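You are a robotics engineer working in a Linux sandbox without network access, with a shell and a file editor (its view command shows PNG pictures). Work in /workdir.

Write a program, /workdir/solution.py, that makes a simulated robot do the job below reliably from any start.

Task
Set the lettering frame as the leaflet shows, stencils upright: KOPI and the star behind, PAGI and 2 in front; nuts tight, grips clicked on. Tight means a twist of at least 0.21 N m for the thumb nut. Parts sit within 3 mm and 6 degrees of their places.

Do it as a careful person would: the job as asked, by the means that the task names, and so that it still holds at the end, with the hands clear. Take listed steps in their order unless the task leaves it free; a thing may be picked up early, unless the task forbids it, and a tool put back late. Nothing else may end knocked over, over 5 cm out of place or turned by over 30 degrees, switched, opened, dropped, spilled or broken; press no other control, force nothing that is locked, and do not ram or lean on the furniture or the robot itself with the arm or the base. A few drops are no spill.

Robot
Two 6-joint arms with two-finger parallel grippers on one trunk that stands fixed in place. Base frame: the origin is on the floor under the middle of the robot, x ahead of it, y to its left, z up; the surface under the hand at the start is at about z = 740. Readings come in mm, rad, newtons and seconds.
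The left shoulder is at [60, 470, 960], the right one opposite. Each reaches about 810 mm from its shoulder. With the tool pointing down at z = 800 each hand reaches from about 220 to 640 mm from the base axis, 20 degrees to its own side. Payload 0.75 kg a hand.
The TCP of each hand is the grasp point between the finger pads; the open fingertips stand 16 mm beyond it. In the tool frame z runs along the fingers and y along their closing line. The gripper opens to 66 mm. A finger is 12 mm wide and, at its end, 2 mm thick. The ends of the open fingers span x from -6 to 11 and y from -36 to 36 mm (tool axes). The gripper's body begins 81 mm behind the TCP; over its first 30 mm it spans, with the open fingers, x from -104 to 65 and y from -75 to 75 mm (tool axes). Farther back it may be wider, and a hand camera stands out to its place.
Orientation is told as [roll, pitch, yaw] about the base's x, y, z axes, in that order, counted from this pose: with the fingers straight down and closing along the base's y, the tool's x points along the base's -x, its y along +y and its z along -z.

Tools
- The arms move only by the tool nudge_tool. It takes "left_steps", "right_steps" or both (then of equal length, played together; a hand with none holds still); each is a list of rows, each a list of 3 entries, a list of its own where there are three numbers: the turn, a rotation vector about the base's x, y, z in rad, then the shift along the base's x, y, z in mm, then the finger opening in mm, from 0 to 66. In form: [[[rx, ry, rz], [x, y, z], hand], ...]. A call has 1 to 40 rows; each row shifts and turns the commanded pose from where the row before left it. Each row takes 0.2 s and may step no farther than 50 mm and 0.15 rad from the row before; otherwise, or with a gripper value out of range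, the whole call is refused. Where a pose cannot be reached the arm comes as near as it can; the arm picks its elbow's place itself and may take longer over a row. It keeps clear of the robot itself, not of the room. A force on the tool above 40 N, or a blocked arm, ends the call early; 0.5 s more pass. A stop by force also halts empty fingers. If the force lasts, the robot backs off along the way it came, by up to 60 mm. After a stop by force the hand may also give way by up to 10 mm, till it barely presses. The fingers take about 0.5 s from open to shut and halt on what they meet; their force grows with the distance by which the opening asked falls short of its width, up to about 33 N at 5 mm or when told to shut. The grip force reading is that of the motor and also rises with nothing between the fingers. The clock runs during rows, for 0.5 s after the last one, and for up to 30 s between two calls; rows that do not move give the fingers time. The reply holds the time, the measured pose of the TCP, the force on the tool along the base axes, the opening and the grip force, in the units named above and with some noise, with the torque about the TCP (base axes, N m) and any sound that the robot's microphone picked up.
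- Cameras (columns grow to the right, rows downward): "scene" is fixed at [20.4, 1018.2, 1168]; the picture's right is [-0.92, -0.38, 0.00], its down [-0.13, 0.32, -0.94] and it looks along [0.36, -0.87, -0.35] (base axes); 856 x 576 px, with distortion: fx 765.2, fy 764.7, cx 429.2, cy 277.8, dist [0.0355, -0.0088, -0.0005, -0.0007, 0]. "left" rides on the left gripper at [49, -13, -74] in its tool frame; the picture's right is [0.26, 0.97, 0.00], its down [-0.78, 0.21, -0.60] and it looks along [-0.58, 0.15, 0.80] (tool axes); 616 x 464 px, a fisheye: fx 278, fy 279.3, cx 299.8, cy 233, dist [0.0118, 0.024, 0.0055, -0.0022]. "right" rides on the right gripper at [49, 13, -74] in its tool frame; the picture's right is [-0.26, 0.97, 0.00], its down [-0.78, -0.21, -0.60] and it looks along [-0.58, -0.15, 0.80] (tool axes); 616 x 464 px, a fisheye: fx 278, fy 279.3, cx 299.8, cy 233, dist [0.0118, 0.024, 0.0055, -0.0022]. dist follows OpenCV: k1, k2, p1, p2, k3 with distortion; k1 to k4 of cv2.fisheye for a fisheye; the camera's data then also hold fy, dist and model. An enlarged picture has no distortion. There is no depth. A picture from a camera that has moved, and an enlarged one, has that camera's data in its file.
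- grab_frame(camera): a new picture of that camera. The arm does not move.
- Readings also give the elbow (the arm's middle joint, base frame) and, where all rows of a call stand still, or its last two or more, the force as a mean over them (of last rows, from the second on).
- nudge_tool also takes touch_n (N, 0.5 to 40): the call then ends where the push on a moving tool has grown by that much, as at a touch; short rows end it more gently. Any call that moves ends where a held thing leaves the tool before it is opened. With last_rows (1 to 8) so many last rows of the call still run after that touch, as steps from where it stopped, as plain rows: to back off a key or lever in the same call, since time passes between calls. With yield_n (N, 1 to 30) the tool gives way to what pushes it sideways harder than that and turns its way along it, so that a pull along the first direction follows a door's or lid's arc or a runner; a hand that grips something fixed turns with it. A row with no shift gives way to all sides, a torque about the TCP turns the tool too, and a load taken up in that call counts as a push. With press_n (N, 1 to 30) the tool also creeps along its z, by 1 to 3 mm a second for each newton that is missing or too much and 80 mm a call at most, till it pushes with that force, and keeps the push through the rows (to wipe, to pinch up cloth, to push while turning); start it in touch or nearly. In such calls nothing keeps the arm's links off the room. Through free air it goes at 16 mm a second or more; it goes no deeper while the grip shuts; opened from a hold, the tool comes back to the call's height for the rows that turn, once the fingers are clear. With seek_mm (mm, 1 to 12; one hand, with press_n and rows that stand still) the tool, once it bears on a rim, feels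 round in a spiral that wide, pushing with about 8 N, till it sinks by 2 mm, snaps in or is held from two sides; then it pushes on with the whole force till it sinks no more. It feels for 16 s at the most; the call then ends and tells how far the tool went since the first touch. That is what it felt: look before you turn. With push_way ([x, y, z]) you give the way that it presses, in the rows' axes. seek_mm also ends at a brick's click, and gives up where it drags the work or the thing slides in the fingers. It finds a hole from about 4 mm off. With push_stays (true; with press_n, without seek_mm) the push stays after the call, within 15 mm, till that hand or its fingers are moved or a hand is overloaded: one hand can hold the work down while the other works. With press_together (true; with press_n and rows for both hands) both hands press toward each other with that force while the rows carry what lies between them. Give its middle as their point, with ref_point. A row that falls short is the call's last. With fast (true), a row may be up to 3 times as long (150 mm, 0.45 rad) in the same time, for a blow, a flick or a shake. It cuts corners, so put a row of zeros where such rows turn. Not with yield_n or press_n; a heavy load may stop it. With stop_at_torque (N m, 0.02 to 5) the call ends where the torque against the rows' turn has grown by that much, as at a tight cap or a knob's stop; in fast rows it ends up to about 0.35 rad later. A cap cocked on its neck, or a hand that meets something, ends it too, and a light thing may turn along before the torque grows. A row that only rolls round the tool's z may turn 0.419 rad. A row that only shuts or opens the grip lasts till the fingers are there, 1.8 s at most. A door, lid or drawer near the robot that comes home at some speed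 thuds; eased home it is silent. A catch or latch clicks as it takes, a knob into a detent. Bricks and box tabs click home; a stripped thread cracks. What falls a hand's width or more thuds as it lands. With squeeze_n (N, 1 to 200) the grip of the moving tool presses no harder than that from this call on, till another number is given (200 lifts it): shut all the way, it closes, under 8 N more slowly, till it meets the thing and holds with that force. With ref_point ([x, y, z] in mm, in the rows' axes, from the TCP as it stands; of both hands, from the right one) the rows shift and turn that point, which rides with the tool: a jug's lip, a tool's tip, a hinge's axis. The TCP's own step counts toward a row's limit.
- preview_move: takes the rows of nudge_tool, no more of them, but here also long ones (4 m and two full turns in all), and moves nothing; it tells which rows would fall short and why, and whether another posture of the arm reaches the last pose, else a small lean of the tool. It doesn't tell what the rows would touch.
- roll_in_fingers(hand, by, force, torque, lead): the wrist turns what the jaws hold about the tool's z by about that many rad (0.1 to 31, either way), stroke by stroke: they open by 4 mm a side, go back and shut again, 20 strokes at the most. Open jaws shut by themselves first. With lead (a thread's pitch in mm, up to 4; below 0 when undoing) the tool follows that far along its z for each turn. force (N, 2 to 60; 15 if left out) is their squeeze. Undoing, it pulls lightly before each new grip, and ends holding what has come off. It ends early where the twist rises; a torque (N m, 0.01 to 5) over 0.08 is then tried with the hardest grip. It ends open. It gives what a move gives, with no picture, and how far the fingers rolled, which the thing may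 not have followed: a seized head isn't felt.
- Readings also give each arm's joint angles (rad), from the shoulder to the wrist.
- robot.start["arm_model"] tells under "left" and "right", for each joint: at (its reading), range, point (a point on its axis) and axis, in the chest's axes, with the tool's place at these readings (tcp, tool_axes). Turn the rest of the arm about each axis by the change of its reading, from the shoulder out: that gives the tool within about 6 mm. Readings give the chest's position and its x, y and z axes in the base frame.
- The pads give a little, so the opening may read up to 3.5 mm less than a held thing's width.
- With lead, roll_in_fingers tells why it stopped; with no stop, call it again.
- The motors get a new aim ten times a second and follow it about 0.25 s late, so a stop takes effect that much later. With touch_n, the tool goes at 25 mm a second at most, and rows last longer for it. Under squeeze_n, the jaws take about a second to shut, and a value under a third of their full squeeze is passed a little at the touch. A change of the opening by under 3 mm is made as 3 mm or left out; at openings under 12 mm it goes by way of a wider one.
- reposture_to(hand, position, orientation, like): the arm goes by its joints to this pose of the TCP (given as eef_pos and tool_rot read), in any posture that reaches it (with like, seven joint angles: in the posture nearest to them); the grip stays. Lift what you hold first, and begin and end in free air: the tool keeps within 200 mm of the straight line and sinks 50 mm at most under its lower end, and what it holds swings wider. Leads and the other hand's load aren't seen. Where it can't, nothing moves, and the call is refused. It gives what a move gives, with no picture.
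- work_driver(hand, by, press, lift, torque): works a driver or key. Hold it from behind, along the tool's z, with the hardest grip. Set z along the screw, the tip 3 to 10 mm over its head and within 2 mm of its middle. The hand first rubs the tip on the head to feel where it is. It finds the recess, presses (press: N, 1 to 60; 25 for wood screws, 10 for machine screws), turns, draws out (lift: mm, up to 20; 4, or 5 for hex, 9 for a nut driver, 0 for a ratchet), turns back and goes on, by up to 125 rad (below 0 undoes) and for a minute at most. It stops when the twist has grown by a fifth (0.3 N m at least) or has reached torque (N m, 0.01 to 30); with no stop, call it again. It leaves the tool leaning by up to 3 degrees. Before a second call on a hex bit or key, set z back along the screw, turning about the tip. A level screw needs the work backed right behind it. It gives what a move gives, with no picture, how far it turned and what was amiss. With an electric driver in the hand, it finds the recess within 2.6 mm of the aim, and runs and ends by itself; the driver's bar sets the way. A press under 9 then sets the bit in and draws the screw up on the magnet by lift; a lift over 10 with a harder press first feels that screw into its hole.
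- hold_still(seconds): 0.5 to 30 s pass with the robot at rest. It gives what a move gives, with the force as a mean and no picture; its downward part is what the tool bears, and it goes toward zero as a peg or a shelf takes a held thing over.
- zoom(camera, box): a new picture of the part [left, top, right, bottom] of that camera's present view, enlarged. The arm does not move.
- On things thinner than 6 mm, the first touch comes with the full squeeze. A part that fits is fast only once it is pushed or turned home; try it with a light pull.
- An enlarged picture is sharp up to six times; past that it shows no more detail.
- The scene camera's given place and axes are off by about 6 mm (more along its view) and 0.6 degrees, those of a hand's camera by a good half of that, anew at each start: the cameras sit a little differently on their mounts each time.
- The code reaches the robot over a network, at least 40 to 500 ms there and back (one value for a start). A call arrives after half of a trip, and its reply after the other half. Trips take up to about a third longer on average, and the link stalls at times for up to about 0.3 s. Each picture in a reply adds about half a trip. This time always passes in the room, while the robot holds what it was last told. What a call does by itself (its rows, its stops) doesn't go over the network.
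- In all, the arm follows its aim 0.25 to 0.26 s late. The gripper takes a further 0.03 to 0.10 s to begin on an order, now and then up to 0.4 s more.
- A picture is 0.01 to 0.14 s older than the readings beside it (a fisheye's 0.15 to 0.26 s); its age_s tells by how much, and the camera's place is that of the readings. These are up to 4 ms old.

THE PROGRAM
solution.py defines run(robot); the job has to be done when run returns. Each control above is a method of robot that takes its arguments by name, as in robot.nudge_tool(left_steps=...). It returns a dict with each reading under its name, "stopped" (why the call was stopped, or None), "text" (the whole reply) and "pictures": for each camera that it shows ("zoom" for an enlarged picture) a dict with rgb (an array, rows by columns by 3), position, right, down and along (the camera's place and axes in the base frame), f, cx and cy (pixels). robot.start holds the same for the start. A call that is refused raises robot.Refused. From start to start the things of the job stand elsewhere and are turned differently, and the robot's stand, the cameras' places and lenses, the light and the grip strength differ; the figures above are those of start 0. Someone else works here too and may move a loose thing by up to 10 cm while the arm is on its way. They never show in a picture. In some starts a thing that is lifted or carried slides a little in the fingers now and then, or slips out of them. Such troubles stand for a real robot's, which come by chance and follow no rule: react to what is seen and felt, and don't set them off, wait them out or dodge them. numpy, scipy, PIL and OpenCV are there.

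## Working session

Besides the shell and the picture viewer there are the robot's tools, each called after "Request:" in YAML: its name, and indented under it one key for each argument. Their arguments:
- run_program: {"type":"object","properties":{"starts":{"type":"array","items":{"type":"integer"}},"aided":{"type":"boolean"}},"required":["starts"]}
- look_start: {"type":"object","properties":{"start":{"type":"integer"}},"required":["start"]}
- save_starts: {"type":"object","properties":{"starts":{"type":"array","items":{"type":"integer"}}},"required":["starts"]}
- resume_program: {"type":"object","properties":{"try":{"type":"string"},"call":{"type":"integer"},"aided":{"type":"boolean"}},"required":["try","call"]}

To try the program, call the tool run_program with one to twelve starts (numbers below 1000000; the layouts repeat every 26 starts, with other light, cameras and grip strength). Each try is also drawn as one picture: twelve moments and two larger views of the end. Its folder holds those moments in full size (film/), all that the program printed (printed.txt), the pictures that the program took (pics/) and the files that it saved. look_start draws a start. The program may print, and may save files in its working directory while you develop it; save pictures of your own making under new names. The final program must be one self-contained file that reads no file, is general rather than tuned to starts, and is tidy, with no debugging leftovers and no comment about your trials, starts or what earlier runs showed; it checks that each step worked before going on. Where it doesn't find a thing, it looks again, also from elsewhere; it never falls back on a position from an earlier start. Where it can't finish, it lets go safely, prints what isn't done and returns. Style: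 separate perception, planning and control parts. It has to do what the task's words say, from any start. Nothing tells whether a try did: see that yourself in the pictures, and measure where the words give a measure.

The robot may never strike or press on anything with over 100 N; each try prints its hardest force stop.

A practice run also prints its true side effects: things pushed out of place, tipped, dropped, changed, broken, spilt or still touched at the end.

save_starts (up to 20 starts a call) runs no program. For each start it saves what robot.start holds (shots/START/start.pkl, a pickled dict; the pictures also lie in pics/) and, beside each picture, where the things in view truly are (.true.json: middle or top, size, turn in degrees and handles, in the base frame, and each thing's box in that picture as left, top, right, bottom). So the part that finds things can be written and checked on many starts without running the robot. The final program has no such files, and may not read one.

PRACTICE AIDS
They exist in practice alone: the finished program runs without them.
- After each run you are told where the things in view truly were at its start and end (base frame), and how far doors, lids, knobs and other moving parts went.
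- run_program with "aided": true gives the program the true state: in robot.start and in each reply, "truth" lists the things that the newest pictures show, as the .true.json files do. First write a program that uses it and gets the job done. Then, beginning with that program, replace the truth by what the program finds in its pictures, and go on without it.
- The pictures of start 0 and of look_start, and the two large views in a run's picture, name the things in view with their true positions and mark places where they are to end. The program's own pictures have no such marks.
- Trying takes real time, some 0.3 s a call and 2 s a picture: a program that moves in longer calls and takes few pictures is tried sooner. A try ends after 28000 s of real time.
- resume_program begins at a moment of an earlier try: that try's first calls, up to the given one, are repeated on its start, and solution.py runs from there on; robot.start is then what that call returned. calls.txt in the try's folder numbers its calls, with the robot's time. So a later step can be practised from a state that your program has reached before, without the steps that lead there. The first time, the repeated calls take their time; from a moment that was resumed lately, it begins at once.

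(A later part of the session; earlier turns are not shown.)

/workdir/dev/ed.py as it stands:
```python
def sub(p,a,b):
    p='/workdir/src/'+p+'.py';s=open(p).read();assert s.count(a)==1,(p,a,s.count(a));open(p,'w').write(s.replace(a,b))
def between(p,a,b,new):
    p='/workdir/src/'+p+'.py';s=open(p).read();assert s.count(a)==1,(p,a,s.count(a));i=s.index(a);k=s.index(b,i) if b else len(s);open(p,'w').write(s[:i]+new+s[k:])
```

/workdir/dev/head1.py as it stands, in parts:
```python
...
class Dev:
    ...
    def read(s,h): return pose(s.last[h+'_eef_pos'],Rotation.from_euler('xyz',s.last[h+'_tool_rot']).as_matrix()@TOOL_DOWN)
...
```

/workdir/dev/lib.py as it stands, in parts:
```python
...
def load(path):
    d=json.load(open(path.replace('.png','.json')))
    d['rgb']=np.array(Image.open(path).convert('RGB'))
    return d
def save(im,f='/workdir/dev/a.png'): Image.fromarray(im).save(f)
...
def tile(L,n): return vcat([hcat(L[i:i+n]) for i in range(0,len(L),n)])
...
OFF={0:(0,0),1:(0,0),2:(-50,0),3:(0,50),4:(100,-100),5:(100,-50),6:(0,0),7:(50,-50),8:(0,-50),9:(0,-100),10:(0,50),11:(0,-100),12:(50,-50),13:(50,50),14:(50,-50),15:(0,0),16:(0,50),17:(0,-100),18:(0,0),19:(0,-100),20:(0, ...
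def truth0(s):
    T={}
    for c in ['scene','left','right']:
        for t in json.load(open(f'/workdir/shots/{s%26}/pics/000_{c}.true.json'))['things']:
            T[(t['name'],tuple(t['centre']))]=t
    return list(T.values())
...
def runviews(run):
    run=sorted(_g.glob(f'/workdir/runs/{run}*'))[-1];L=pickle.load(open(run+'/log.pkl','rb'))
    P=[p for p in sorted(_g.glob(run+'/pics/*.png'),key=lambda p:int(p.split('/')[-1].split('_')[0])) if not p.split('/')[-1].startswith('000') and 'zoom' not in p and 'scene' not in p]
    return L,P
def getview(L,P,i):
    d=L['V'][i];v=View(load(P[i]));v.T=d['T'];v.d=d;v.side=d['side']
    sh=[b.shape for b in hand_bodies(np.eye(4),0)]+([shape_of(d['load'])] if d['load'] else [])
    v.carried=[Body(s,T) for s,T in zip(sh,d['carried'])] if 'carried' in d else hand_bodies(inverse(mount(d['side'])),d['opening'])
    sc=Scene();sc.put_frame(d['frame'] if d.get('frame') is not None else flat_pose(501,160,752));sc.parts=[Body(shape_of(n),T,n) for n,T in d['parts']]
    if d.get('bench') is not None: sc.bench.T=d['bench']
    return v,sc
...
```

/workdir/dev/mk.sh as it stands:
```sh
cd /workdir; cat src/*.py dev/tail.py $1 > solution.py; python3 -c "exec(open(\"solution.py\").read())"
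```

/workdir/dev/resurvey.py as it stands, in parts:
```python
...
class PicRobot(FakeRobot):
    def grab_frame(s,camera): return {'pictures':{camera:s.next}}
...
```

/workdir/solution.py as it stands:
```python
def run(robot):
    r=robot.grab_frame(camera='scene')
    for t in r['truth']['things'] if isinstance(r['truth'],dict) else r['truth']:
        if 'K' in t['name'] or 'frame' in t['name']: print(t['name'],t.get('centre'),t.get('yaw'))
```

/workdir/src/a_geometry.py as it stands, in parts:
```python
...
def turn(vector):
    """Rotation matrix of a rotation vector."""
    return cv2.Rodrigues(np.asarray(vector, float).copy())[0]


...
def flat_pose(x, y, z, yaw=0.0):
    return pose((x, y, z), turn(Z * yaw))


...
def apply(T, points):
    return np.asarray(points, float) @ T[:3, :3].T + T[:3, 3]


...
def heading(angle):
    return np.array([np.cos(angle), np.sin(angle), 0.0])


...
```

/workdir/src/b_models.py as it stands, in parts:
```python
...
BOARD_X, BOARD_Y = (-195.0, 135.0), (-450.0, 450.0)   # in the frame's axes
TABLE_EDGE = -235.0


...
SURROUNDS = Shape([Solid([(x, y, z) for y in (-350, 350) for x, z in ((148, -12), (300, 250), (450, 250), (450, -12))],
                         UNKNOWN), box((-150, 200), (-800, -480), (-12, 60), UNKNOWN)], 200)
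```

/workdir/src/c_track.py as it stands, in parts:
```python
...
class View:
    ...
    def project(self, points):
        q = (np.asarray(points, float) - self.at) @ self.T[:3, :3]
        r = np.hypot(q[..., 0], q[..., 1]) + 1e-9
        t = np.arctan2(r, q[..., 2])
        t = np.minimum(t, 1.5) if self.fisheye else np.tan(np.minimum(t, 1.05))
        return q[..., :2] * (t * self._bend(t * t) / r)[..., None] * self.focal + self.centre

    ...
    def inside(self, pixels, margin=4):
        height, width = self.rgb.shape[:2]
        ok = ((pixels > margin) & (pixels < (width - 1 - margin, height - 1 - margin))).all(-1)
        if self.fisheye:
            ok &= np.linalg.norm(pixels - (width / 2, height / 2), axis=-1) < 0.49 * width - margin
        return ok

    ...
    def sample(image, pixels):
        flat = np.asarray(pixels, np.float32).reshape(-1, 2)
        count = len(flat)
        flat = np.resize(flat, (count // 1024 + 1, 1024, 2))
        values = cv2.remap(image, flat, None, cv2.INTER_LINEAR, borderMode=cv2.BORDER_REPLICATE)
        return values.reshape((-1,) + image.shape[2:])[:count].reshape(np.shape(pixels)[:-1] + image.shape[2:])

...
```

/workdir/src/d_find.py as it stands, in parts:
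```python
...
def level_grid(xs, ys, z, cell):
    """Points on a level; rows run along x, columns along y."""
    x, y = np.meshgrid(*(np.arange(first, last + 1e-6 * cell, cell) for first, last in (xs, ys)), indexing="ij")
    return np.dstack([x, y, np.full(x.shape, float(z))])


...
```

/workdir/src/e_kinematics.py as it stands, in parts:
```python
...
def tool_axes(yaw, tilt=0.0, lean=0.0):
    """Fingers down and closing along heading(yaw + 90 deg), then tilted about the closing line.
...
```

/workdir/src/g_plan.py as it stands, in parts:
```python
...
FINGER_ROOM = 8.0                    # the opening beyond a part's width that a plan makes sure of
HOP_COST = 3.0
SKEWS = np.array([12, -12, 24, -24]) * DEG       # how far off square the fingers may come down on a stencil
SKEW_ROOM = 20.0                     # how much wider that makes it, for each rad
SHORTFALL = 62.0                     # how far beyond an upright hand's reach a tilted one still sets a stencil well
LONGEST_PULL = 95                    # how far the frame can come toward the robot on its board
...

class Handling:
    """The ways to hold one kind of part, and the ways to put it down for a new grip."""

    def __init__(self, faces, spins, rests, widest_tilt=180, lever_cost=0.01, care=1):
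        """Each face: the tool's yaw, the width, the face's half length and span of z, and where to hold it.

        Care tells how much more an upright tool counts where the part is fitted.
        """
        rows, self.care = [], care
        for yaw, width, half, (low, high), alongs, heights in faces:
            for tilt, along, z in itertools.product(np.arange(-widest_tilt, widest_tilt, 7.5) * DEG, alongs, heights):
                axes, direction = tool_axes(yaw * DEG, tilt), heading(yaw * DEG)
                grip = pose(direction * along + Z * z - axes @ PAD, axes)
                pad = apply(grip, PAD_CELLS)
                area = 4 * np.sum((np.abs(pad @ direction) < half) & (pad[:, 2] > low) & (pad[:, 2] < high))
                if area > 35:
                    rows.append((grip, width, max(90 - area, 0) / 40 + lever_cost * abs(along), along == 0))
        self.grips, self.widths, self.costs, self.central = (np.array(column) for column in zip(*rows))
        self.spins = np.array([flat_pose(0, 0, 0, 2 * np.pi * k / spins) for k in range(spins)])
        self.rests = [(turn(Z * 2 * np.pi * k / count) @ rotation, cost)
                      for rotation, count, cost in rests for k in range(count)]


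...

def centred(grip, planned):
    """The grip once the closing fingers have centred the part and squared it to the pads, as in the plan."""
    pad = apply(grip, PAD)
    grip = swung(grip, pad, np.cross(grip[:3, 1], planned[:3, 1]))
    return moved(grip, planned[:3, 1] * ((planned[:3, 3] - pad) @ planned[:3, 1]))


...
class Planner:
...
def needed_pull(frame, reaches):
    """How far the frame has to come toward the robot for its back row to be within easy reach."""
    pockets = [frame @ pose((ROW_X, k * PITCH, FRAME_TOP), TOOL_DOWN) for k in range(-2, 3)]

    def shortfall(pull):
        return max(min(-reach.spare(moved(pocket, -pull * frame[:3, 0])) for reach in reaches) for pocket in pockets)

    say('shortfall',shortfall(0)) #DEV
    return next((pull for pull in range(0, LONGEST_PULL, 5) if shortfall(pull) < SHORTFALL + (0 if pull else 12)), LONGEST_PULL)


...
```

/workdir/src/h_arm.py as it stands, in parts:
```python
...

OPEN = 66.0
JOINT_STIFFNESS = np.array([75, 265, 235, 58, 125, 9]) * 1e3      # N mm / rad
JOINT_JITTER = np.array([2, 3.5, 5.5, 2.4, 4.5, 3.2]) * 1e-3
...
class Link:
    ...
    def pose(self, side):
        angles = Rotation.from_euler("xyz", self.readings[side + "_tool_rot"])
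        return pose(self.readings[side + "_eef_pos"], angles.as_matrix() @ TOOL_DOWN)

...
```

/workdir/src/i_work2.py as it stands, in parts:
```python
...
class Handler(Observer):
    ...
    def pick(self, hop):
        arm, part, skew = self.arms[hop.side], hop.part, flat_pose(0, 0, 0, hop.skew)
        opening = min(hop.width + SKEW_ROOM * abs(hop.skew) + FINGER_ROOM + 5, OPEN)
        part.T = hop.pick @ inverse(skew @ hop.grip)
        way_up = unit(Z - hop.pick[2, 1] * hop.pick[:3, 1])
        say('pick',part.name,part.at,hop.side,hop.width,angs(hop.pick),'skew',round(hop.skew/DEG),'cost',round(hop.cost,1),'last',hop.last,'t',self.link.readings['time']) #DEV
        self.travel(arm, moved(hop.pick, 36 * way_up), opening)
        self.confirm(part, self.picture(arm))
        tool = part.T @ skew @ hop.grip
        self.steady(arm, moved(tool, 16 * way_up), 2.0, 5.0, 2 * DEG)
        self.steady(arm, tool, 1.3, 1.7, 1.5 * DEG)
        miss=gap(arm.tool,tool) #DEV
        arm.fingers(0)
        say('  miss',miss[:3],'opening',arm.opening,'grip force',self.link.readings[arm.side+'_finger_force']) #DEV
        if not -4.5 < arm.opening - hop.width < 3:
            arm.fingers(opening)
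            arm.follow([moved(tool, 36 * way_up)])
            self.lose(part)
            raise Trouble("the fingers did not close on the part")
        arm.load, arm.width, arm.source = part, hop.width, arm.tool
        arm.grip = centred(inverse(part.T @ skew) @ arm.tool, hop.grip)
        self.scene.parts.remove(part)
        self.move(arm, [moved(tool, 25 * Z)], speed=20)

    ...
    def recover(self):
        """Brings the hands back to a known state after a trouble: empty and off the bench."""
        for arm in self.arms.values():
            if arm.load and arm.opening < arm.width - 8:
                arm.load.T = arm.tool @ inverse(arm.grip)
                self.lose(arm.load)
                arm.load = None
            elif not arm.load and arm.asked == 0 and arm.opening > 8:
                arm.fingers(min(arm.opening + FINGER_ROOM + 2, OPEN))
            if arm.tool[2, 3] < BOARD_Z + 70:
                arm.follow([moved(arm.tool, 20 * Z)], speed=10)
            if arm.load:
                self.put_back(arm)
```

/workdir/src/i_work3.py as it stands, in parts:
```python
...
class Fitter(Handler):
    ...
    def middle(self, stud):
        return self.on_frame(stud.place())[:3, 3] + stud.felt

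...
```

Request:
resume_program:
  try: "038_start17"
  call: 305
  aided: true

```text
start 17: the program ran to its end; ended at 454 s after 1 calls; force stops 0; side effects: lf base is still touched; picture: runs/039_start17/film.png
truly, at the start (base frame, mm): letter k stencil middle [513.0, -262.0, 760.0], turned -90.0 degrees; letter o stencil middle [347.0, -334.0, 760.0], turned -90.0 degrees; letter p stencil middle [596.0, -190.0, 760.0], turned -90.0 degrees; letter i stencil middle [430.0, -262.0, 760.0], turned -90.0 degrees; star stencil middle [596.0, -334.0, 760.0], turned -90.0 degrees; letter p stencil middle [347.0, -190.0, 760.0], turned -90.0 degrees; letter a stencil middle [430.0, -334.0, 760.0], turned -90.0 degrees; letter g stencil middle [596.0, -262.0, 760.0], turned -90.0 degrees; letter i stencil middle [525.0, -178.0, 760.0], turned -166.0 degrees; number two stencil middle [347.0, -262.0, 760.0], turned -90.0 degrees; clamp plate middle [471.0, 385.0, 765.0], turned 0.0 degrees; thumb nut middle [308.0, -57.0, 760.0], turned -2.0 degrees; thumb nut middle [296.0, 143.0, 753.0], turned 101.0 degrees; thumb nut middle [314.0, 4.0, 760.0], turned -143.0 degrees; thumb nut middle [357.0, 78.0, 760.0], turned 176.0 degrees; lifting grip middle [353.0, 228.0, 772.0], turned -90.0 degrees
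truly, at the end (base frame, mm): letter k stencil middle [540.0, 148.0, 766.0], turned -90.0 degrees; letter o stencil middle [540.0, 105.0, 766.0], turned -90.0 degrees; letter p stencil middle [596.0, -190.0, 760.0], turned -90.0 degrees; letter i stencil middle [540.0, 14.0, 766.0], turned -90.0 degrees; star stencil middle [536.0, -30.0, 766.0], turned -90.0 degrees; letter p stencil middle [540.0, 59.0, 766.0], turned -90.0 degrees; letter a stencil middle [430.0, -334.0, 760.0], turned -90.0 degrees; letter g stencil middle [596.0, -262.0, 760.0], turned -90.0 degrees; letter i stencil middle [525.0, -178.0, 760.0], turned -166.0 degrees; number two stencil middle [347.0, -262.0, 760.0], turned -90.0 degrees; clamp plate middle [471.0, 385.0, 765.0], turned 0.0 degrees; thumb nut middle [339.0, 112.0, 760.0], turned 72.0 degrees; thumb nut middle [296.0, 143.0, 753.0], turned 101.0 degrees; thumb nut middle [395.0, 260.0, 760.0], turned 162.0 degrees; thumb nut middle [343.0, 159.0, 760.0], turned -62.0 degrees; lifting grip middle [353.0, 228.0, 772.0], turned -90.0 degrees
```

```bash
cd /workdir; python3 - <<'E'
exec(open('dev/lib.py').read())
L=pickle.load(open('runs/038_start17/log.pkl','rb'))
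A=[a for a in L['A'] if 453<a['t']<462]
calls=[]
for a,b in zip(A,A[1:]):
    s=gap(b['aim'],a['aim']);n=b['n'];calls.append([[(s[3:]/n).tolist(),(s[:3]/n).tolist(),0 if b['opening']<35 else 39]]*n)
open('solution.py','w').write('CALLS=%r\n'%calls+'''
def run(robot):
    for rows in CALLS:
        robot.nudge_tool(left_steps=rows)
        r=robot.grab_frame(camera='right');T=r['truth']
        r=robot.grab_frame(camera='scene');T2=r['truth']
        T=(T['things'] if isinstance(T,dict) else T)+(T2['things'] if isinstance(T2,dict) else T2)
        print({t['name'][:8]:t.get('centre') for t in T if 'letter k' in t['name'] or 'letter o' in t['name']})
''')
E
```

```text
(no output)
```

Request:
resume_program:
  try: "038_start17"
  call: 305
  aided: true

```text
start 17: the program ran to its end; ended at 466 s after 18 calls; force stops 0; side effects: none; picture: runs/040_start17/film.png
truly, at the start (base frame, mm): letter k stencil middle [513.0, -262.0, 760.0], turned -90.0 degrees; letter o stencil middle [347.0, -334.0, 760.0], turned -90.0 degrees; letter p stencil middle [596.0, -190.0, 760.0], turned -90.0 degrees; letter i stencil middle [430.0, -262.0, 760.0], turned -90.0 degrees; star stencil middle [596.0, -334.0, 760.0], turned -90.0 degrees; letter p stencil middle [347.0, -190.0, 760.0], turned -90.0 degrees; letter a stencil middle [430.0, -334.0, 760.0], turned -90.0 degrees; letter g stencil middle [596.0, -262.0, 760.0], turned -90.0 degrees; letter i stencil middle [525.0, -178.0, 760.0], turned -166.0 degrees; number two stencil middle [347.0, -262.0, 760.0], turned -90.0 degrees; clamp plate middle [471.0, 385.0, 765.0], turned 0.0 degrees; thumb nut middle [308.0, -57.0, 760.0], turned -2.0 degrees; thumb nut middle [296.0, 143.0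, 753.0], turned 101.0 degrees; thumb nut middle [314.0, 4.0, 760.0], turned -143.0 degrees; thumb nut middle [357.0, 78.0, 760.0], turned 176.0 degrees; lifting grip middle [353.0, 228.0, 772.0], turned -90.0 degrees
truly, at the end (base frame, mm): letter o stencil middle [519.0, 113.0, 766.0], turned -89.0 degrees; letter p stencil middle [596.0, -190.0, 760.0], turned -90.0 degrees; letter i stencil middle [522.0, 23.0, 766.0], turned -89.0 degrees; star stencil middle [519.0, -22.0, 766.0], turned -89.0 degrees; letter p stencil middle [521.0, 67.0, 766.0], turned -88.0 degrees; letter a stencil middle [430.0, -334.0, 760.0], turned -90.0 degrees; letter g stencil middle [596.0, -262.0, 760.0], turned -90.0 degrees; letter i stencil middle [525.0, -178.0, 760.0], turned -166.0 degrees; number two stencil middle [347.0, -262.0, 760.0], turned -90.0 degrees; clamp plate middle [471.0, 385.0, 765.0], turned 0.0 degrees; thumb nut middle [339.0, 112.0, 760.0], turned 72.0 degrees; thumb nut middle [296.0, 143.0, 753.0], turned 102.0 degrees; thumb nut middle [394.0, 260.0, 760.0], turned 162.0 degrees; thumb nut middle [343.0, 159.0, 760.0], turned -62.0 degrees; lifting grip middle [353.0, 228.0, 772.0], turned -90.0 degrees; lifting grip middle [288.0, -116.0, 760.0], turned 179.0 degrees
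{'letter o': [529.0, 110.0, 766.0]}
{'letter o': [520.0, 113.0, 766.0]}
{'letter o': [520.0, 113.0, 766.0]}
{'letter o': [519.0, 113.0, 766.0]}
{'letter o': [519.0, 113.0, 766.0]}
{'letter o': [519.0, 113.0, 766.0]}
```

View /workdir/runs/040_start17/film.png

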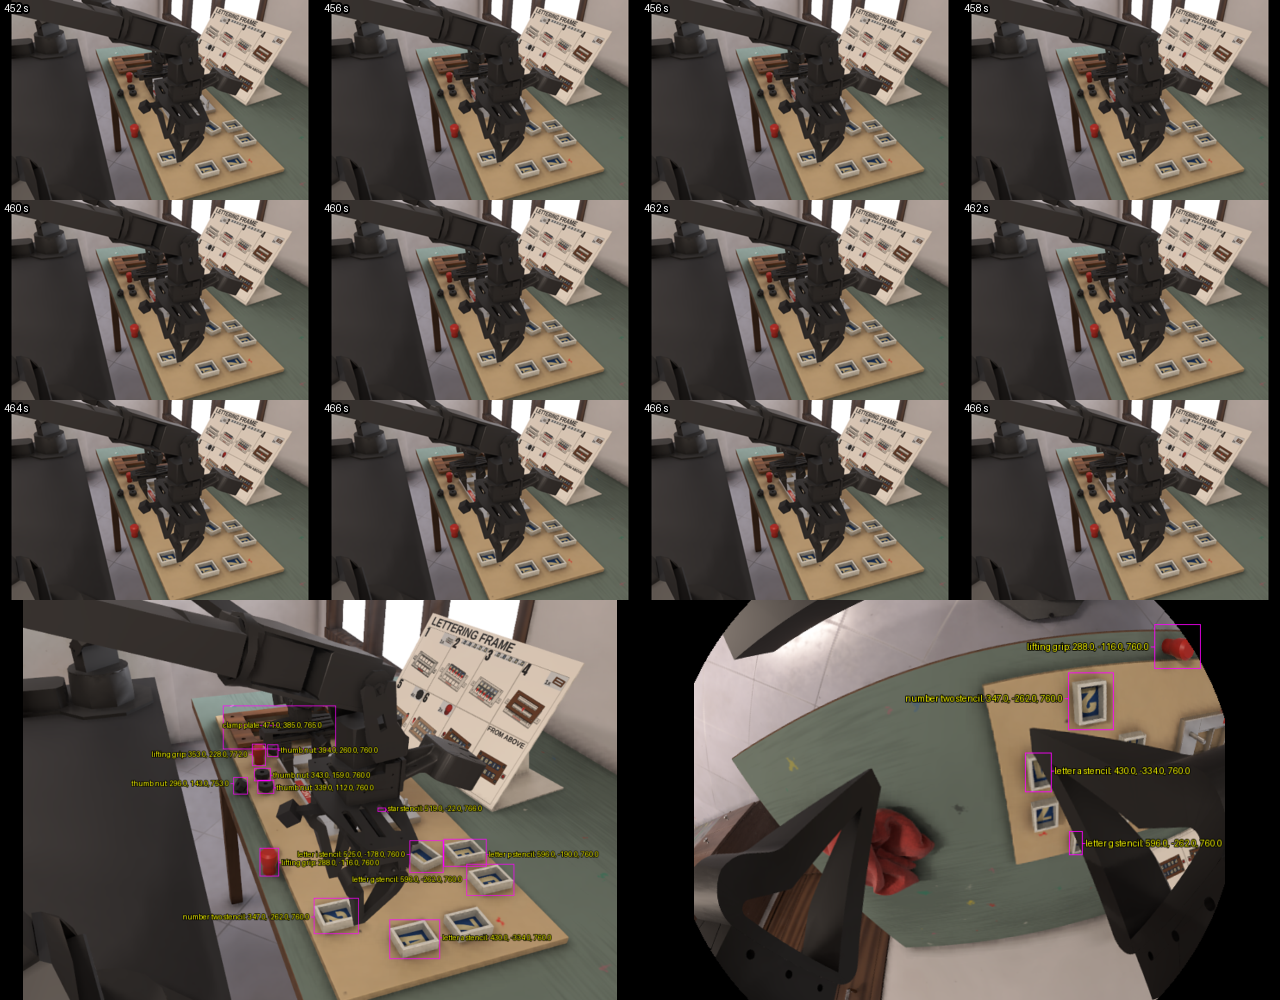

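```bash
cd /workdir; python3 - <<'E'
s=open('solution.py').read().split('def run')[0]
open('solution.py','w').write(s+'''
def run(robot):
    for rows in CALLS: robot.nudge_tool(left_steps=rows)
    robot.nudge_tool(left_steps=[[[0,0,0],[0,0,40],66]]*3+[[[0,0,-0.14],[0,10,0],66]]*6)
    r=robot.grab_frame(camera='left');T=r['truth']
    T=(T['things'] if isinstance(T,dict) else T)
    print({t['name'][:8]:t.get('centre') for t in T if 'letter k' in t['name'] or 'letter o' in t['name']})
''')
E
```

```text
(no output)
```

Request:
resume_program:
  try: "038_start17"
  call: 305
  aided: true

```text
start 17: the program ran to its end; ended at 464 s after 8 calls; force stops 0; side effects: none; picture: runs/041_start17/film.png
truly, at the start (base frame, mm): letter k stencil middle [513.0, -262.0, 760.0], turned -90.0 degrees; letter o stencil middle [347.0, -334.0, 760.0], turned -90.0 degrees; letter p stencil middle [596.0, -190.0, 760.0], turned -90.0 degrees; letter i stencil middle [430.0, -262.0, 760.0], turned -90.0 degrees; star stencil middle [596.0, -334.0, 760.0], turned -90.0 degrees; letter p stencil middle [347.0, -190.0, 760.0], turned -90.0 degrees; letter a stencil middle [430.0, -334.0, 760.0], turned -90.0 degrees; letter g stencil middle [596.0, -262.0, 760.0], turned -90.0 degrees; letter i stencil middle [525.0, -178.0, 760.0], turned -166.0 degrees; number two stencil middle [347.0, -262.0, 760.0], turned -90.0 degrees; clamp plate middle [471.0, 385.0, 765.0], turned 0.0 degrees; thumb nut middle [308.0, -57.0, 760.0], turned -2.0 degrees; thumb nut middle [296.0, 143.0, 753.0], turned 101.0 degrees; thumb nut middle [314.0, 4.0, 760.0], turned -143.0 degrees; thumb nut middle [357.0, 78.0, 760.0], turned 176.0 degrees; lifting grip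 middle [353.0, 228.0, 772.0], turned -90.0 degrees
truly, at the end (base frame, mm): letter k stencil middle [518.0, 156.0, 766.0], turned -89.0 degrees; letter o stencil middle [519.0, 112.0, 766.0], turned -89.0 degrees; letter p stencil middle [596.0, -190.0, 760.0], turned -90.0 degrees; letter i stencil middle [521.0, 23.0, 766.0], turned -89.0 degrees; star stencil middle [518.0, -22.0, 766.0], turned -89.0 degrees; letter p stencil middle [520.0, 67.0, 766.0], turned -88.0 degrees; letter a stencil middle [430.0, -334.0, 760.0], turned -90.0 degrees; letter g stencil middle [596.0, -262.0, 760.0], turned -90.0 degrees; letter i stencil middle [525.0, -178.0, 760.0], turned -166.0 degrees; number two stencil middle [347.0, -262.0, 760.0], turned -90.0 degrees; clamp plate middle [471.0, 385.0, 765.0], turned 0.0 degrees; thumb nut middle [339.0, 112.0, 760.0], turned 72.0 degrees; thumb nut middle [296.0, 143.0, 753.0], turned 102.0 degrees; thumb nut middle [394.0, 260.0, 760.0], turned 162.0 degrees; thumb nut middle [343.0, 159.0, 760.0], turned -62.0 degrees; lifting grip middle [353.0, 228.0, 772.0], turned -90.0 degrees
{'letter k': [518.0, 156.0, 766.0], 'letter o': [519.0, 112.0, 766.0]}
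```

```bash
cd /workdir; sed -i 's/    for rows in CALLS: robot.nudge_tool(left_steps=rows)//' solution.py
```

```text
(no output)
```

Request:
resume_program:
  try: "038_start17"
  call: 311
  aided: true

```text
start 17: the program ran to its end; ended at 464 s after 2 calls; force stops 0; side effects: none; picture: runs/042_start17/film.png
truly, at the start (base frame, mm): letter k stencil middle [513.0, -262.0, 760.0], turned -90.0 degrees; letter o stencil middle [347.0, -334.0, 760.0], turned -90.0 degrees; letter p stencil middle [596.0, -190.0, 760.0], turned -90.0 degrees; letter i stencil middle [430.0, -262.0, 760.0], turned -90.0 degrees; star stencil middle [596.0, -334.0, 760.0], turned -90.0 degrees; letter p stencil middle [347.0, -190.0, 760.0], turned -90.0 degrees; letter a stencil middle [430.0, -334.0, 760.0], turned -90.0 degrees; letter g stencil middle [596.0, -262.0, 760.0], turned -90.0 degrees; letter i stencil middle [525.0, -178.0, 760.0], turned -166.0 degrees; number two stencil middle [347.0, -262.0, 760.0], turned -90.0 degrees; clamp plate middle [471.0, 385.0, 765.0], turned 0.0 degrees; thumb nut middle [308.0, -57.0, 760.0], turned -2.0 degrees; thumb nut middle [296.0, 143.0, 753.0], turned 101.0 degrees; thumb nut middle [314.0, 4.0, 760.0], turned -143.0 degrees; thumb nut middle [357.0, 78.0, 760.0], turned 176.0 degrees; lifting grip middle [353.0, 228.0, 772.0], turned -90.0 degrees
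truly, at the end (base frame, mm): letter k stencil middle [522.0, 156.0, 778.0], turned -88.0 degrees; letter o stencil middle [510.0, 111.0, 766.0], turned -88.0 degrees; letter p stencil middle [596.0, -190.0, 760.0], turned -90.0 degrees; letter i stencil middle [514.0, 21.0, 766.0], turned -88.0 degrees; star stencil middle [512.0, -23.0, 766.0], turned -88.0 degrees; letter p stencil middle [513.0, 65.0, 766.0], turned -88.0 degrees; letter a stencil middle [430.0, -334.0, 760.0], turned -90.0 degrees; letter g stencil middle [596.0, -262.0, 760.0], turned -90.0 degrees; letter i stencil middle [525.0, -178.0, 760.0], turned -166.0 degrees; number two stencil middle [347.0, -262.0, 760.0], turned -90.0 degrees; clamp plate middle [471.0, 385.0, 765.0], turned 0.0 degrees; thumb nut middle [339.0, 112.0, 760.0], turned 72.0 degrees; thumb nut middle [296.0, 143.0, 753.0], turned 102.0 degrees; thumb nut middle [394.0, 260.0, 760.0], turned 162.0 degrees; thumb nut middle [343.0, 159.0, 760.0], turned -62.0 degrees; lifting grip middle [353.0, 228.0, 772.0], turned -90.0 degrees
{'letter k': [522.0, 156.0, 778.0], 'letter o': [510.0, 111.0, 766.0]}
```

```bash
cd /workdir; sh dev/mk.sh dev/full.py; python3 - <<'E'
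exec(open('dev/lib.py').read())
names=set()
for s in range(26):
    T=truth0(s);ox,oy=OFF[s];o=np.array([501+ox,160+oy,0])
    names|={t['name'] for t in T}
    f=lambda k:[tuple((np.array(t['centre'])-o).astype(int).tolist()) for t in T if k in t['name']]
    print(s,OFF[s],'N',*f('nut'),'G',*f('grip'))
print(names)
E
grep -n "def hint_map" -A32 src/d_find.py
```

```text
0 (0, 0) N (-209, -99, 750) (-211, 69, 754) (-125, 101, 760) (-139, -144, 760) G (-164, 179, 765)
1 (0, 0) N (-181, 140, 760) (-148, 7, 760) (-212, -21, 754) (-206, -114, 752) G (-125, 164, 765)
2 (-50, 0) N (-130, 36, 760) (-139, 159, 760) (-149, -61, 760) (-167, -119, 760) G (-225, 231, 753)
3 (0, 50) N (-145, 176, 760) (-145, -90, 760) (-212, 51, 754) (-143, 90, 760) G (-235, 195, 753)
4 (100, -100) N (-206, 99, 751) (-143, 192, 760) (-162, 40, 760) (-165, -113, 760) G (-124, 90, 765)
5 (100, -50) N (-148, 100, 760) (-133, 18, 760) (-161, -96, 760) (-194, 34, 760) G (-167, 154, 765)
6 (0, 0) N (-148, 100, 760) (-213, 76, 754) (-193, -50, 760) (-150, 5, 760) G (-221, 136, 753)
7 (50, -50) N (-133, 132, 760) (-207, -45, 751) (-130, -5, 760) (-170, 51, 760) G (-228, 112, 760)
8 (0, -50) N (-194, 134, 760) (-136, 112, 760) (-168, 198, 760) (-206, -157, 751) G (-171, 18, 765)
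9 (0, -100) N (-211, -97, 754) (-141, 43, 760) (-148, -32, 760) (-169, 97, 760) G (-155, 200, 765)
10 (0, 50) N (-219, 95, 754) (-142, 54, 760) (-213, 24, 754) (-212, -142, 754) G (-191, 184, 765)
11 (0, -100) N (-183, 128, 760) (-178, -166, 760) (-190, -30, 760) (-215, 36, 754) G (-227, 192, 753)
12 (50, -50) N (-208, 14, 751) (-122, -181, 760) (-148, -32, 760) (-206, -64, 751) G (-175, 124, 765)
13 (50, 50) N (-130, 61, 760) (-208, 23, 750) (-212, -21, 754) (-193, -139, 760) G (-173, 205, 765)
14 (50, -50) N (-183, 88, 760) (-158, 27, 760) (-148, -32, 760) (-148, -98, 760) G (-121, 165, 765)
15 (0, 0) N (-130, 81, 760) (-131, -128, 760) (-138, -181, 760) (-139, 146, 760) G (-183, 101, 765)
16 (0, 50) N (-157, 141, 760) (-178, 50, 760) (-148, -32, 760) (-213, -49, 754) G (-131, 194, 765)
17 (0, -100) N (-193, -117, 760) (-205, 83, 753) (-187, -56, 760) (-144, 18, 760) G (-148, 168, 772)
18 (0, 0) N (-156, 108, 760) (-191, -19, 760) (-208, -149, 751) (-211, 55, 754) G (-148, 168, 772)
19 (0, -100) N (-119, 136, 760) (-194, 120, 760) (-205, -161, 753) (-132, -45, 760) G (-190, 206, 765)
20 (0, 50) N (-156, -61, 760) (-211, 110, 754) (-204, 56, 753) (-162, -179, 760) G (-208, 191, 758)
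21 (0, 0) N (-210, -121, 748) (-171, -195, 760) (-212, -56, 754) (-194, -8, 760) G (-152, -47, 765)
22 (0, 0) N (-123, 99, 760) (-171, 49, 760) (-206, 0, 752) (-194, -90, 760) G (-136, 146, 765)
23 (0, 0) N (-207, 50, 752) (-185, -23, 760) (-163, -83, 760) (-206, -156, 751) G (-180, 147, 765)
24 (50, -50) N (-207, 169, 753) (-209, -27, 750) (-207, -147, 751) (-135, -116, 760) G (-131, -52, 765)
25 (50, 50) N (-168, -56, 760) (-150, -8, 760) (-206, 87, 752) (-206, -121, 751) G (-117, 145, 765)
{'letter k stencil', 'letter a stencil', 'lifting grip', 'letter p stencil', 'letter i stencil', 'clamp plate', 'thumb nut', 'letter o stencil', 'star stencil', 'number two stencil', 'letter g stencil'}
94:def hint_map(shape, views, scene, heights, cell=3.0):
95-    """Points just over the known surfaces, and how much the views tell of an unknown part at each."""
96-    grid = apply(scene.bench.T, level_grid((TABLE_EDGE - 25, BOARD_X[1] + 15), np.multiply(BOARD_Y, 1.04), 0, cell))
97-    ground = heights(grid.reshape(-1, 3)).reshape(grid.shape[:2])
98-    grid[..., 2] = np.maximum(ground + {STENCIL: 3.3, NUT: 10, KNOB: 14}[shape], BOARD_Z)
99-    total, weight = np.zeros(grid.shape[:2]), np.full(grid.shape[:2], 0.15)
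100-    for view in views:
101-        rays = unit(grid - view.at).reshape(-1, 3)
102-        depth, paint, owner = cast(scene.bodies + view.hand, view.at, rays)
103-        pixels = view.project(grid)
104-        explained = (paint == FINGER) | (paint == RED) | (paint == BLACK) | (paint == BLUE)
105-        shown = view.inside(pixels) & ~ndimage.binary_dilation(explained.reshape(grid.shape[:2]), iterations=2)
106-        worth = shown * (rays[:, 2] ** 2).reshape(shown.shape) * ramp(np.linalg.norm(grid - view.at, axis=-1), 520, 250)
107-        total += worth * telltale(shape, view.sample(view.looks, pixels) - colour_cast(view, scene), shown, cell)
108-        weight += worth
109-    return grid, total / weight
110-
111-
112-def axis_turns(rings, spins):
113-    """Rotations that tip z by each ring's angle toward so many headings, after each spin about z."""
114-    return [turn(Z * 2 * np.pi * k / count) @ turn(Y * tip * DEG) @ turn(Z * spin * DEG)
115-            for tip, count in rings for k in range(count) for spin in spins]
116-
117-
118-# The ways in which a part may lie, the usual ones first.
119-POSTURES = {
120-    STENCIL: [axis_turns([(0, 1)], range(0, 180, 15)),
121-              axis_turns([(20, 6), (180, 1)], range(0, 180, 22)) + axis_turns([(90, 16)], (0, 90))],
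122-    NUT: [axis_turns([(0, 1), (180, 1)], (0, 15, 30)),
123-          axis_turns([(22, 8), (50, 12), (130, 12), (158, 8)], (0, 22.5)) + axis_turns([(90, 16)], (0,))],
124-    KNOB: [axis_turns([(0, 1), (180, 1), (55, 12), (83, 16), (110, 12)], (0,))],
125-    PLATE: [axis_turns([(0, 1)], (0,))]}
126-
```

```bash
cd /workdir; python3 - <<'E'
exec(open('dev/lib.py').read())
ims=[]
for c in ('left','right'):
  for s in (18,22,23):
    st=pickle.load(open(f'shots/{s}/start.pkl','rb'))
    ims.append(cv2.resize(np.asarray(st['pictures'][c]['rgb']),None,fx=.8,fy=.8,interpolation=cv2.INTER_AREA))
save(tile(ims,3))
E
```

```text
(no output)
```

View /workdir/dev/a.png

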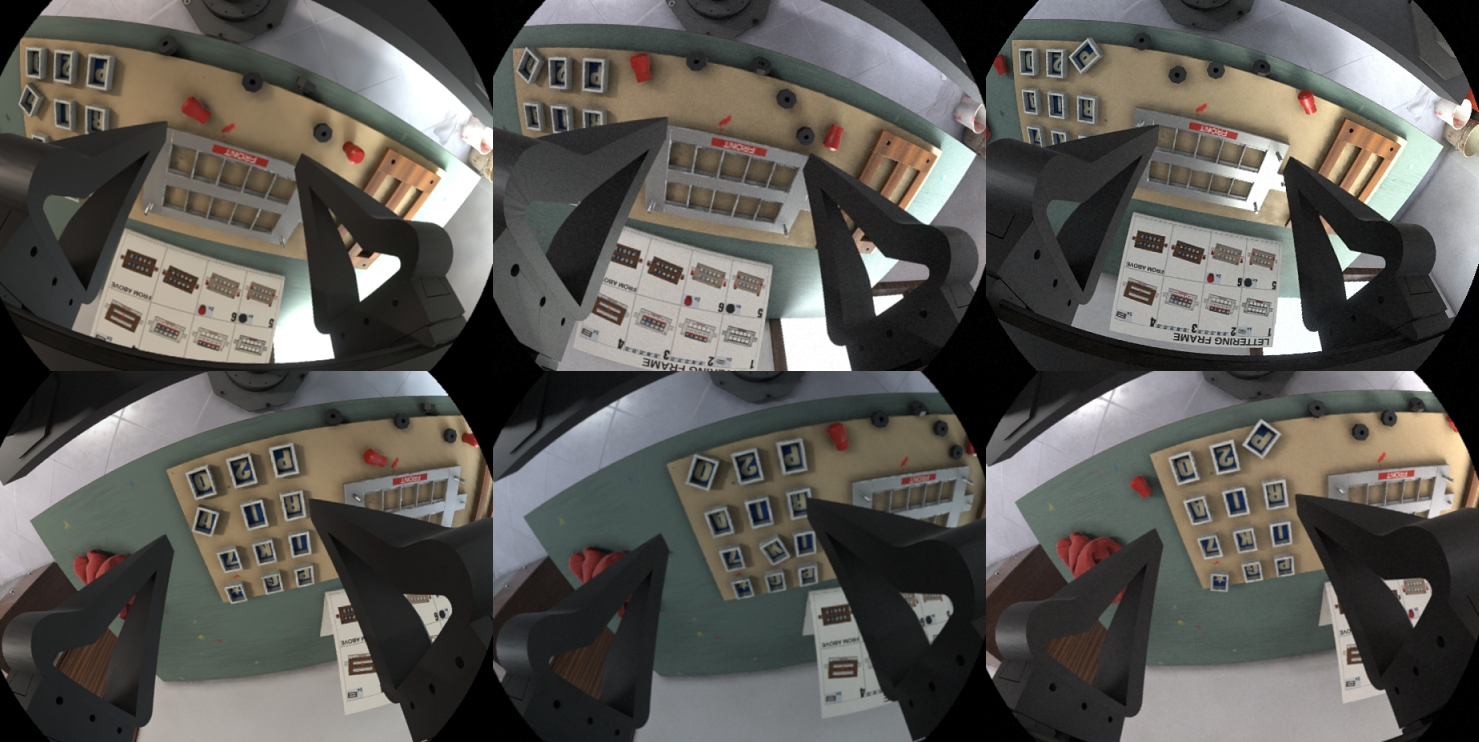

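```bash
cd /workdir; python3 - <<'E'
exec(open('dev/lib.py').read())
for run in ['038_start8','038_start17','038_start15','038_start16']:
  L,P=runviews(run)
  for i in range(6,15):
    v,sc=getview(L,P,i)
    if v.side!='right': continue
    g=level_grid((-235,250),(-800,-455),-4,3.0);w=apply(sc.bench.T,g);px=v.project(w);ok=v.inside(px)
    c=v.sample(v.rgb.astype(np.float32),px)
    red=ok&(c[...,0]>1.6*c[...,1])&(c[...,0]>50)
    lab,n=ndimage.label(ndimage.binary_opening(red))
    print(run,i,[(g[lab==k][:,:2].min(0).astype(int).tolist(),g[lab==k][:,:2].max(0).astype(int).tolist()) for k in range(1,n+1) if (lab==k).sum()>40]) if n and i in (10,11,13) else 0
E
sed -n 127,215p src/d_find.py
```

```text
038_start8 10 [([-148, -512], [-121, -467]), ([-94, -800], [-52, -683]), ([-19, -800], [161, -602])]
038_start8 11 [([-154, -506], [-121, -467]), ([-67, -800], [143, -581])]
038_start8 13 [([-190, -512], [-121, -470]), ([-112, -791], [-43, -614]), ([-1, -800], [143, -581])]
038_start17 10 [([-94, -800], [-34, -671]), ([-10, -800], [176, -599])]
038_start17 11 [([-76, -800], [68, -581])]
038_start15 10 [([-46, -800], [104, -614]), ([29, -617], [62, -584]), ([107, -686], [143, -650])]
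038_start15 11 [([-34, -800], [89, -596])]
038_start15 13 [([-28, -800], [143, -584])]
038_start16 10 [([-94, -800], [-52, -677]), ([-19, -800], [164, -599])]
038_start16 11 [([-34, -800], [140, -581])]
038_start16 13 [([23, -737], [140, -584])]

def nearest_views(views, point, scene, count):
    """The views that show the surroundings of a point best; newer ones count for more."""
    ring = point + 16 * np.array([X, Y, -X, -Y, Z, 2 * X, 2 * Y, -2 * X, -2 * Y])
    worth = [view.visible(ring, scene.fixtures, 12).mean() ** 2 / norm(point - view.at) for view in views]
    order = np.argsort(worth)[::-1][:count]
    return [views[k] for k in order if worth[k] > 0.25 * worth[order[0]] and worth[k] > 0]


def lowest_gap(shape, T, heights):
    """How far a part at this pose floats over what is under it."""
    points = apply(T, PART_SKINS[shape])
    return float(np.sort(points[:, 2] - heights(points))[1])


def refit(body, views, scene, information, reaches=(7, 4, 2.5), behind=UNKNOWN, starts=0):
    """Fits a body to the views, from its pose and, unless that fits very well, from so many others around it.

    Several views may turn a little against each other. Returns the best fit's merit from 0 to 1.
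    """
    def fit_from(T):
        body.T, probes = T, [copy.copy(view) for view in views]
        things = [body] + probes[1:]
        outlines, _ = fit([(probe, body) for probe in probes], things, expected, held, scene.bodies, reaches,
                          limit=250, behind=behind)
        step = np.concatenate([gap(thing.T, T) for thing, T in zip(things, expected)])
        body.outlines = outlines #DEV
        return merit_of(outlines, tolerance) - 0.001 * (step @ held @ step), body.T

    expected = [body.T] + [view.T for view in views[1:]]
    held = block_diag(information, *[VIEW_PLAY] * len(views[1:]))
    magnification = max(view.focal[0] / norm(view.at - apply(body.T, body.shape.middle)) for view in views)
    tolerance = 1.8 if body.shape is PLATE else np.clip(0.47 * magnification, 0.9, 2.5)
    fits = [fit_from(body.T)]
    if starts and fits[0][0] < 0.8:
        fits += map(fit_from, promising_poses(Body(body.shape, expected[0]), views, scene.bodies, information, behind, starts))
    merit, body.T = max(fits, key=lambda result: result[0])
    return merit


def rim_centre(seed, views, cell=1.5):
    """The middle of the pale rim of a stencil near the seed, at the seed's level."""
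    grid = level_grid((-66, 66), (-66, 66), 0, cell)
    ridges, weight = 0, 0.3
    for view in views:
        looks, shown = seen_at(view, seed + grid)
        pale = looks[..., 0] - np.abs(looks[..., 1] - np.median(looks[..., 1]) + 0.3)
        ridges, weight = ridges + shown * ramp(pale + closed(-pale, 5 / cell), 0.05, 0.3), weight + shown
    scores = 0
    for yaw in np.arange(0, 180, 10) * DEG:
        outside = (np.abs(grid[20:-20, 20:-20] @ turn(Z * yaw))[..., :2] - (23.75, 17.75)).max(-1)
        ring = (np.abs(outside) < 2.5).astype(np.float32)
        scores = np.maximum(scores, cv2.filter2D((ridges / weight).astype(np.float32), -1, ring / ring.sum()))
    scores *= np.linalg.norm(grid, axis=-1) < 32
    return seed + grid[np.unravel_index(scores.argmax(), scores.shape)]


def search_pose(shape, seed, views, scene, heights):
    """The likeliest pose of a part near the seed, and its merit from 0 to 1."""
    shifts = level_grid((-10, 10), (-10, 10), 0, 2.5).reshape(-1, 3)
    levels = np.unique(np.quantile(heights(seed + shifts * shape.radius / 12), (0.25, 0.85), method="nearest").round())
    seeds = [rim_centre(np.r_[seed[:2], level + 16], views) if shape is STENCIL else seed for level in levels]
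    best, merit = None, 0
    for group, rotations in enumerate(POSTURES[shape]):
        trials = []
        for rotation, (level, seed) in itertools.product(rotations, zip(levels, seeds)):
            body = Body(shape, pose((*seed[:2], level - (shape.corners @ rotation[2]).min()), rotation))
            outlines = [o for o in (Outline(view, body, scene.bodies, 50) for view in views) if len(o)]
            if outlines:
                scores = sum(edge_scores([o], o.view.project(apply(body.T, o.local) + shifts[:, None]), 3) * len(o)
                             for o in outlines) / (sum(map(len, outlines)) + 10)
                trials.append((scores.max(), moved(body.T, shifts[scores.argmax()])))
        for _, T in sorted(trials, key=lambda trial: -trial[0])[:12 if group or shape is KNOB else 4]:
            body = Body(shape, T)
            worth = refit(body, views, scene, spread(6, 20 * DEG), (6, 5, 4, 2.5))
            worth -= min(0.05 * max(abs(lowest_gap(shape, body.T, heights)) - 1.5, 0), 0.25)
            if worth > merit:
                best, merit = body, worth
            if merit > 0.8:
                break
        if merit > 0.72:
            break
    return best, merit


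def is_plausible(body, views, scene):
    """Whether a body is apart from the known parts; a nut, whose colour tells little, must show more than one edge."""
    core = body.at + 5 * np.array([X, Y, -X, -Y])
    outlines = [Outline(view, body, scene.bodies) for view in views]
```

```bash
cd /workdir; python3 - <<'E'
exec(open('dev/ed.py').read())
sub('b_models',"box((-150, 200), (-800, -480), (-12, 60), UNKNOWN)], 200)","box((-150, 200), (-800, WORK_Y[0] - 15), (-12, 60), UNKNOWN)], 200)")
sub('b_models',"TABLE_EDGE = -235.0\n","TABLE_EDGE, WORK_Y = -235.0, (-545.0, 510.0)          # beyond these the table is not cleared for the job\n")
sub('d_find',"np.multiply(BOARD_Y, 1.04)","WORK_Y")

# wall pinches
between('g_plan',"class Handling:","def centred(",'''class Face:
    """Two faces of a part that the fingers can close on, and the grips there.

    The tool's yaw gives their direction; they lie this wide apart, about a line so far aside of the part's middle.
    """

    def __init__(self, yaw, width, half_length, span, heights, alongs=(0,), widest_tilt=180, aside=0.0, lever_cost=0.01):
        self.rows, direction = [], heading(yaw * DEG)
        for tilt, along, z in itertools.product(np.arange(-widest_tilt, widest_tilt, 7.5) * DEG, alongs, heights):
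            axes = tool_axes(yaw * DEG, tilt)
            grip = pose(direction * along + axes[:, 1] * aside + Z * z - axes @ PAD, axes)
            pad = apply(grip, PAD_CELLS)
            area = 4 * np.sum((np.abs(pad @ direction) < half_length) & (pad[:, 2] > span[0]) & (pad[:, 2] < span[1]))
            cost = max(90 - area, 0) / 40 + lever_cost * abs(along) + WALL_COST * bool(aside)
            if area > 35:
                self.rows.append((grip, width, cost, not along and not aside))


class Handling:
    """The ways to hold one kind of part, and the ways to put it down for a new grip.

    Care tells how much more an upright tool counts where the part is fitted.
    """

    def __init__(self, faces, spins, rests, care=1):
        rows, self.care = [row for face in faces for row in face.rows], care
        self.grips, self.widths, self.costs, self.central = (np.array(column) for column in zip(*rows))
        self.spins = np.array([flat_pose(0, 0, 0, 2 * np.pi * k / spins) for k in range(spins)])
        self.rests = [(turn(Z * 2 * np.pi * k / count) @ rotation, cost)
                      for rotation, count, cost in rests for k in range(count)]


STENCIL_FACES = ([Face(yaw, 40, 26, (-6, 8), (-4.5, 0, 3.5, 6), (0, 10, -10, 19, -19)) for yaw in (0, 180)]
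                 + [Face(yaw, 52, 20, (-6, 8), (-4.5, 0, 3.5, 6), (0, 12, -12)) for yaw in (90, 270)]
                 + [Face(yaw + flip, 4.5, 15, (-4, 8), (3.5,), widest_tilt=30.1, aside=side * wall)
                    for yaw, wall in ((0, 17.75), (90, 23.75)) for flip in (0, 180) for side in (1, -1)])
HANDLING = {
    STENCIL: Handling(STENCIL_FACES, 1, [(np.eye(3), 16, 0), (turn(X * 90 * DEG), 8, 1), (turn(X * -90 * DEG), 8, 1)]),
    PLATE: Handling([Face(yaw, 33, 100, (-5, 5), (1.5,), (0, 20, -20, 40, -40), 53, lever_cost=0.03) for yaw in (90, 270)], 2, []),
    NUT: Handling([Face(0, 27.5, 5.7, (-2.6, 8), (NUT_HOLD,))], 8,
                  [(np.eye(3), 3, 0), (turn(Y * 90 * DEG), 12, 1)]
                  + [(turn(Y * tip * DEG), 12, tip / 40) for tip in (10, 20)]),
    KNOB: Handling([Face(0, 27.5, 6, (3, 16), (9,))], 24,
                   [(np.eye(3), 1, 0), (turn(Y * 83 * DEG), 12, 1), (turn(Y * np.pi), 1, 1)], care=6)}


''')
sub('g_plan',"HOP_COST = 3.0\n","HOP_COST, WALL_COST = 3.0, 5.0       # for one pick and place, and for holding a stencil by just one wall\n")
sub('g_plan',"SHORTFALL = 62.0 ","SHORTFALL = 45.0 ")
sub('g_plan',"if shortfall(pull) < SHORTFALL + (0 if pull else 12))","if shortfall(pull) < SHORTFALL)")
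sub('i_work2',"if not -4.5 < arm.opening - hop.width < 3:","if not max(hop.width - 4.5, SHUT) < arm.opening < hop.width + 3:")
sub('i_work2',"arm.opening < arm.width - 8:","arm.opening < max(arm.width - 8, SHUT):")
sub('i_work2',"arm.asked == 0 and arm.opening > 8:","arm.asked == 0 and arm.opening > SHUT:")
sub('h_arm',"OPEN = 66.0\n","OPEN, SHUT = 66.0, 1.5                                            # empty fingers shut to less than this\n")
E
cat dev/jamplan.py
```

```text
exec(open('/workdir/dev/lib.py').read())
for S in sys.argv[1:]:
    j=offline(f'runs/031_start{S}/s2.ckpt',int(S))
    for x in (ROW_X,):
        todo=[(sign,pose((x,(2-k)*PITCH,LEDGE+8))) for k,sign in enumerate(ROWS[x])]
        todo.sort(key=lambda item:-min(norm(j.on_frame(item[1])[:3,3]-arm.chain.shoulder) for arm in j.arms.values()))
        for sign,pocket in todo:
            p=[q for q in j.scene.loose if q.name==sign][0];out=[];t0=time.process_time()
            goals=[(moved(j.on_frame(pocket),Z*r),c) for r,c in ((2,0),(5,.5),(8,1.3))]
            for d in ([2.3,0,2.3,0,-5*DEG,0],[4,0,4,0,-12*DEG,0],[-2.3,0,2.3,0,5*DEG,0],[0,2,2.5,7*DEG,0,0],[0,-2,2.5,-7*DEG,0,0]):
                p.T=j.on_frame(moved(pocket,d))
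                try: h=j.plan([p],goals);out.append('%s%g:%.1f%s'%(h.side[0],h.width,h.cost,'' if h.last else '+'))
                except Trouble: out.append('NONE')
            print(S,sign,out,'%.0fs'%(time.process_time()-t0),flush=True);j.scene.fitted[p]=pocket;j.scene.put_frame(j.scene.frame.T)
import resource;print(resource.getrusage(resource.RUSAGE_SELF).ru_maxrss//1024,'MB')
```

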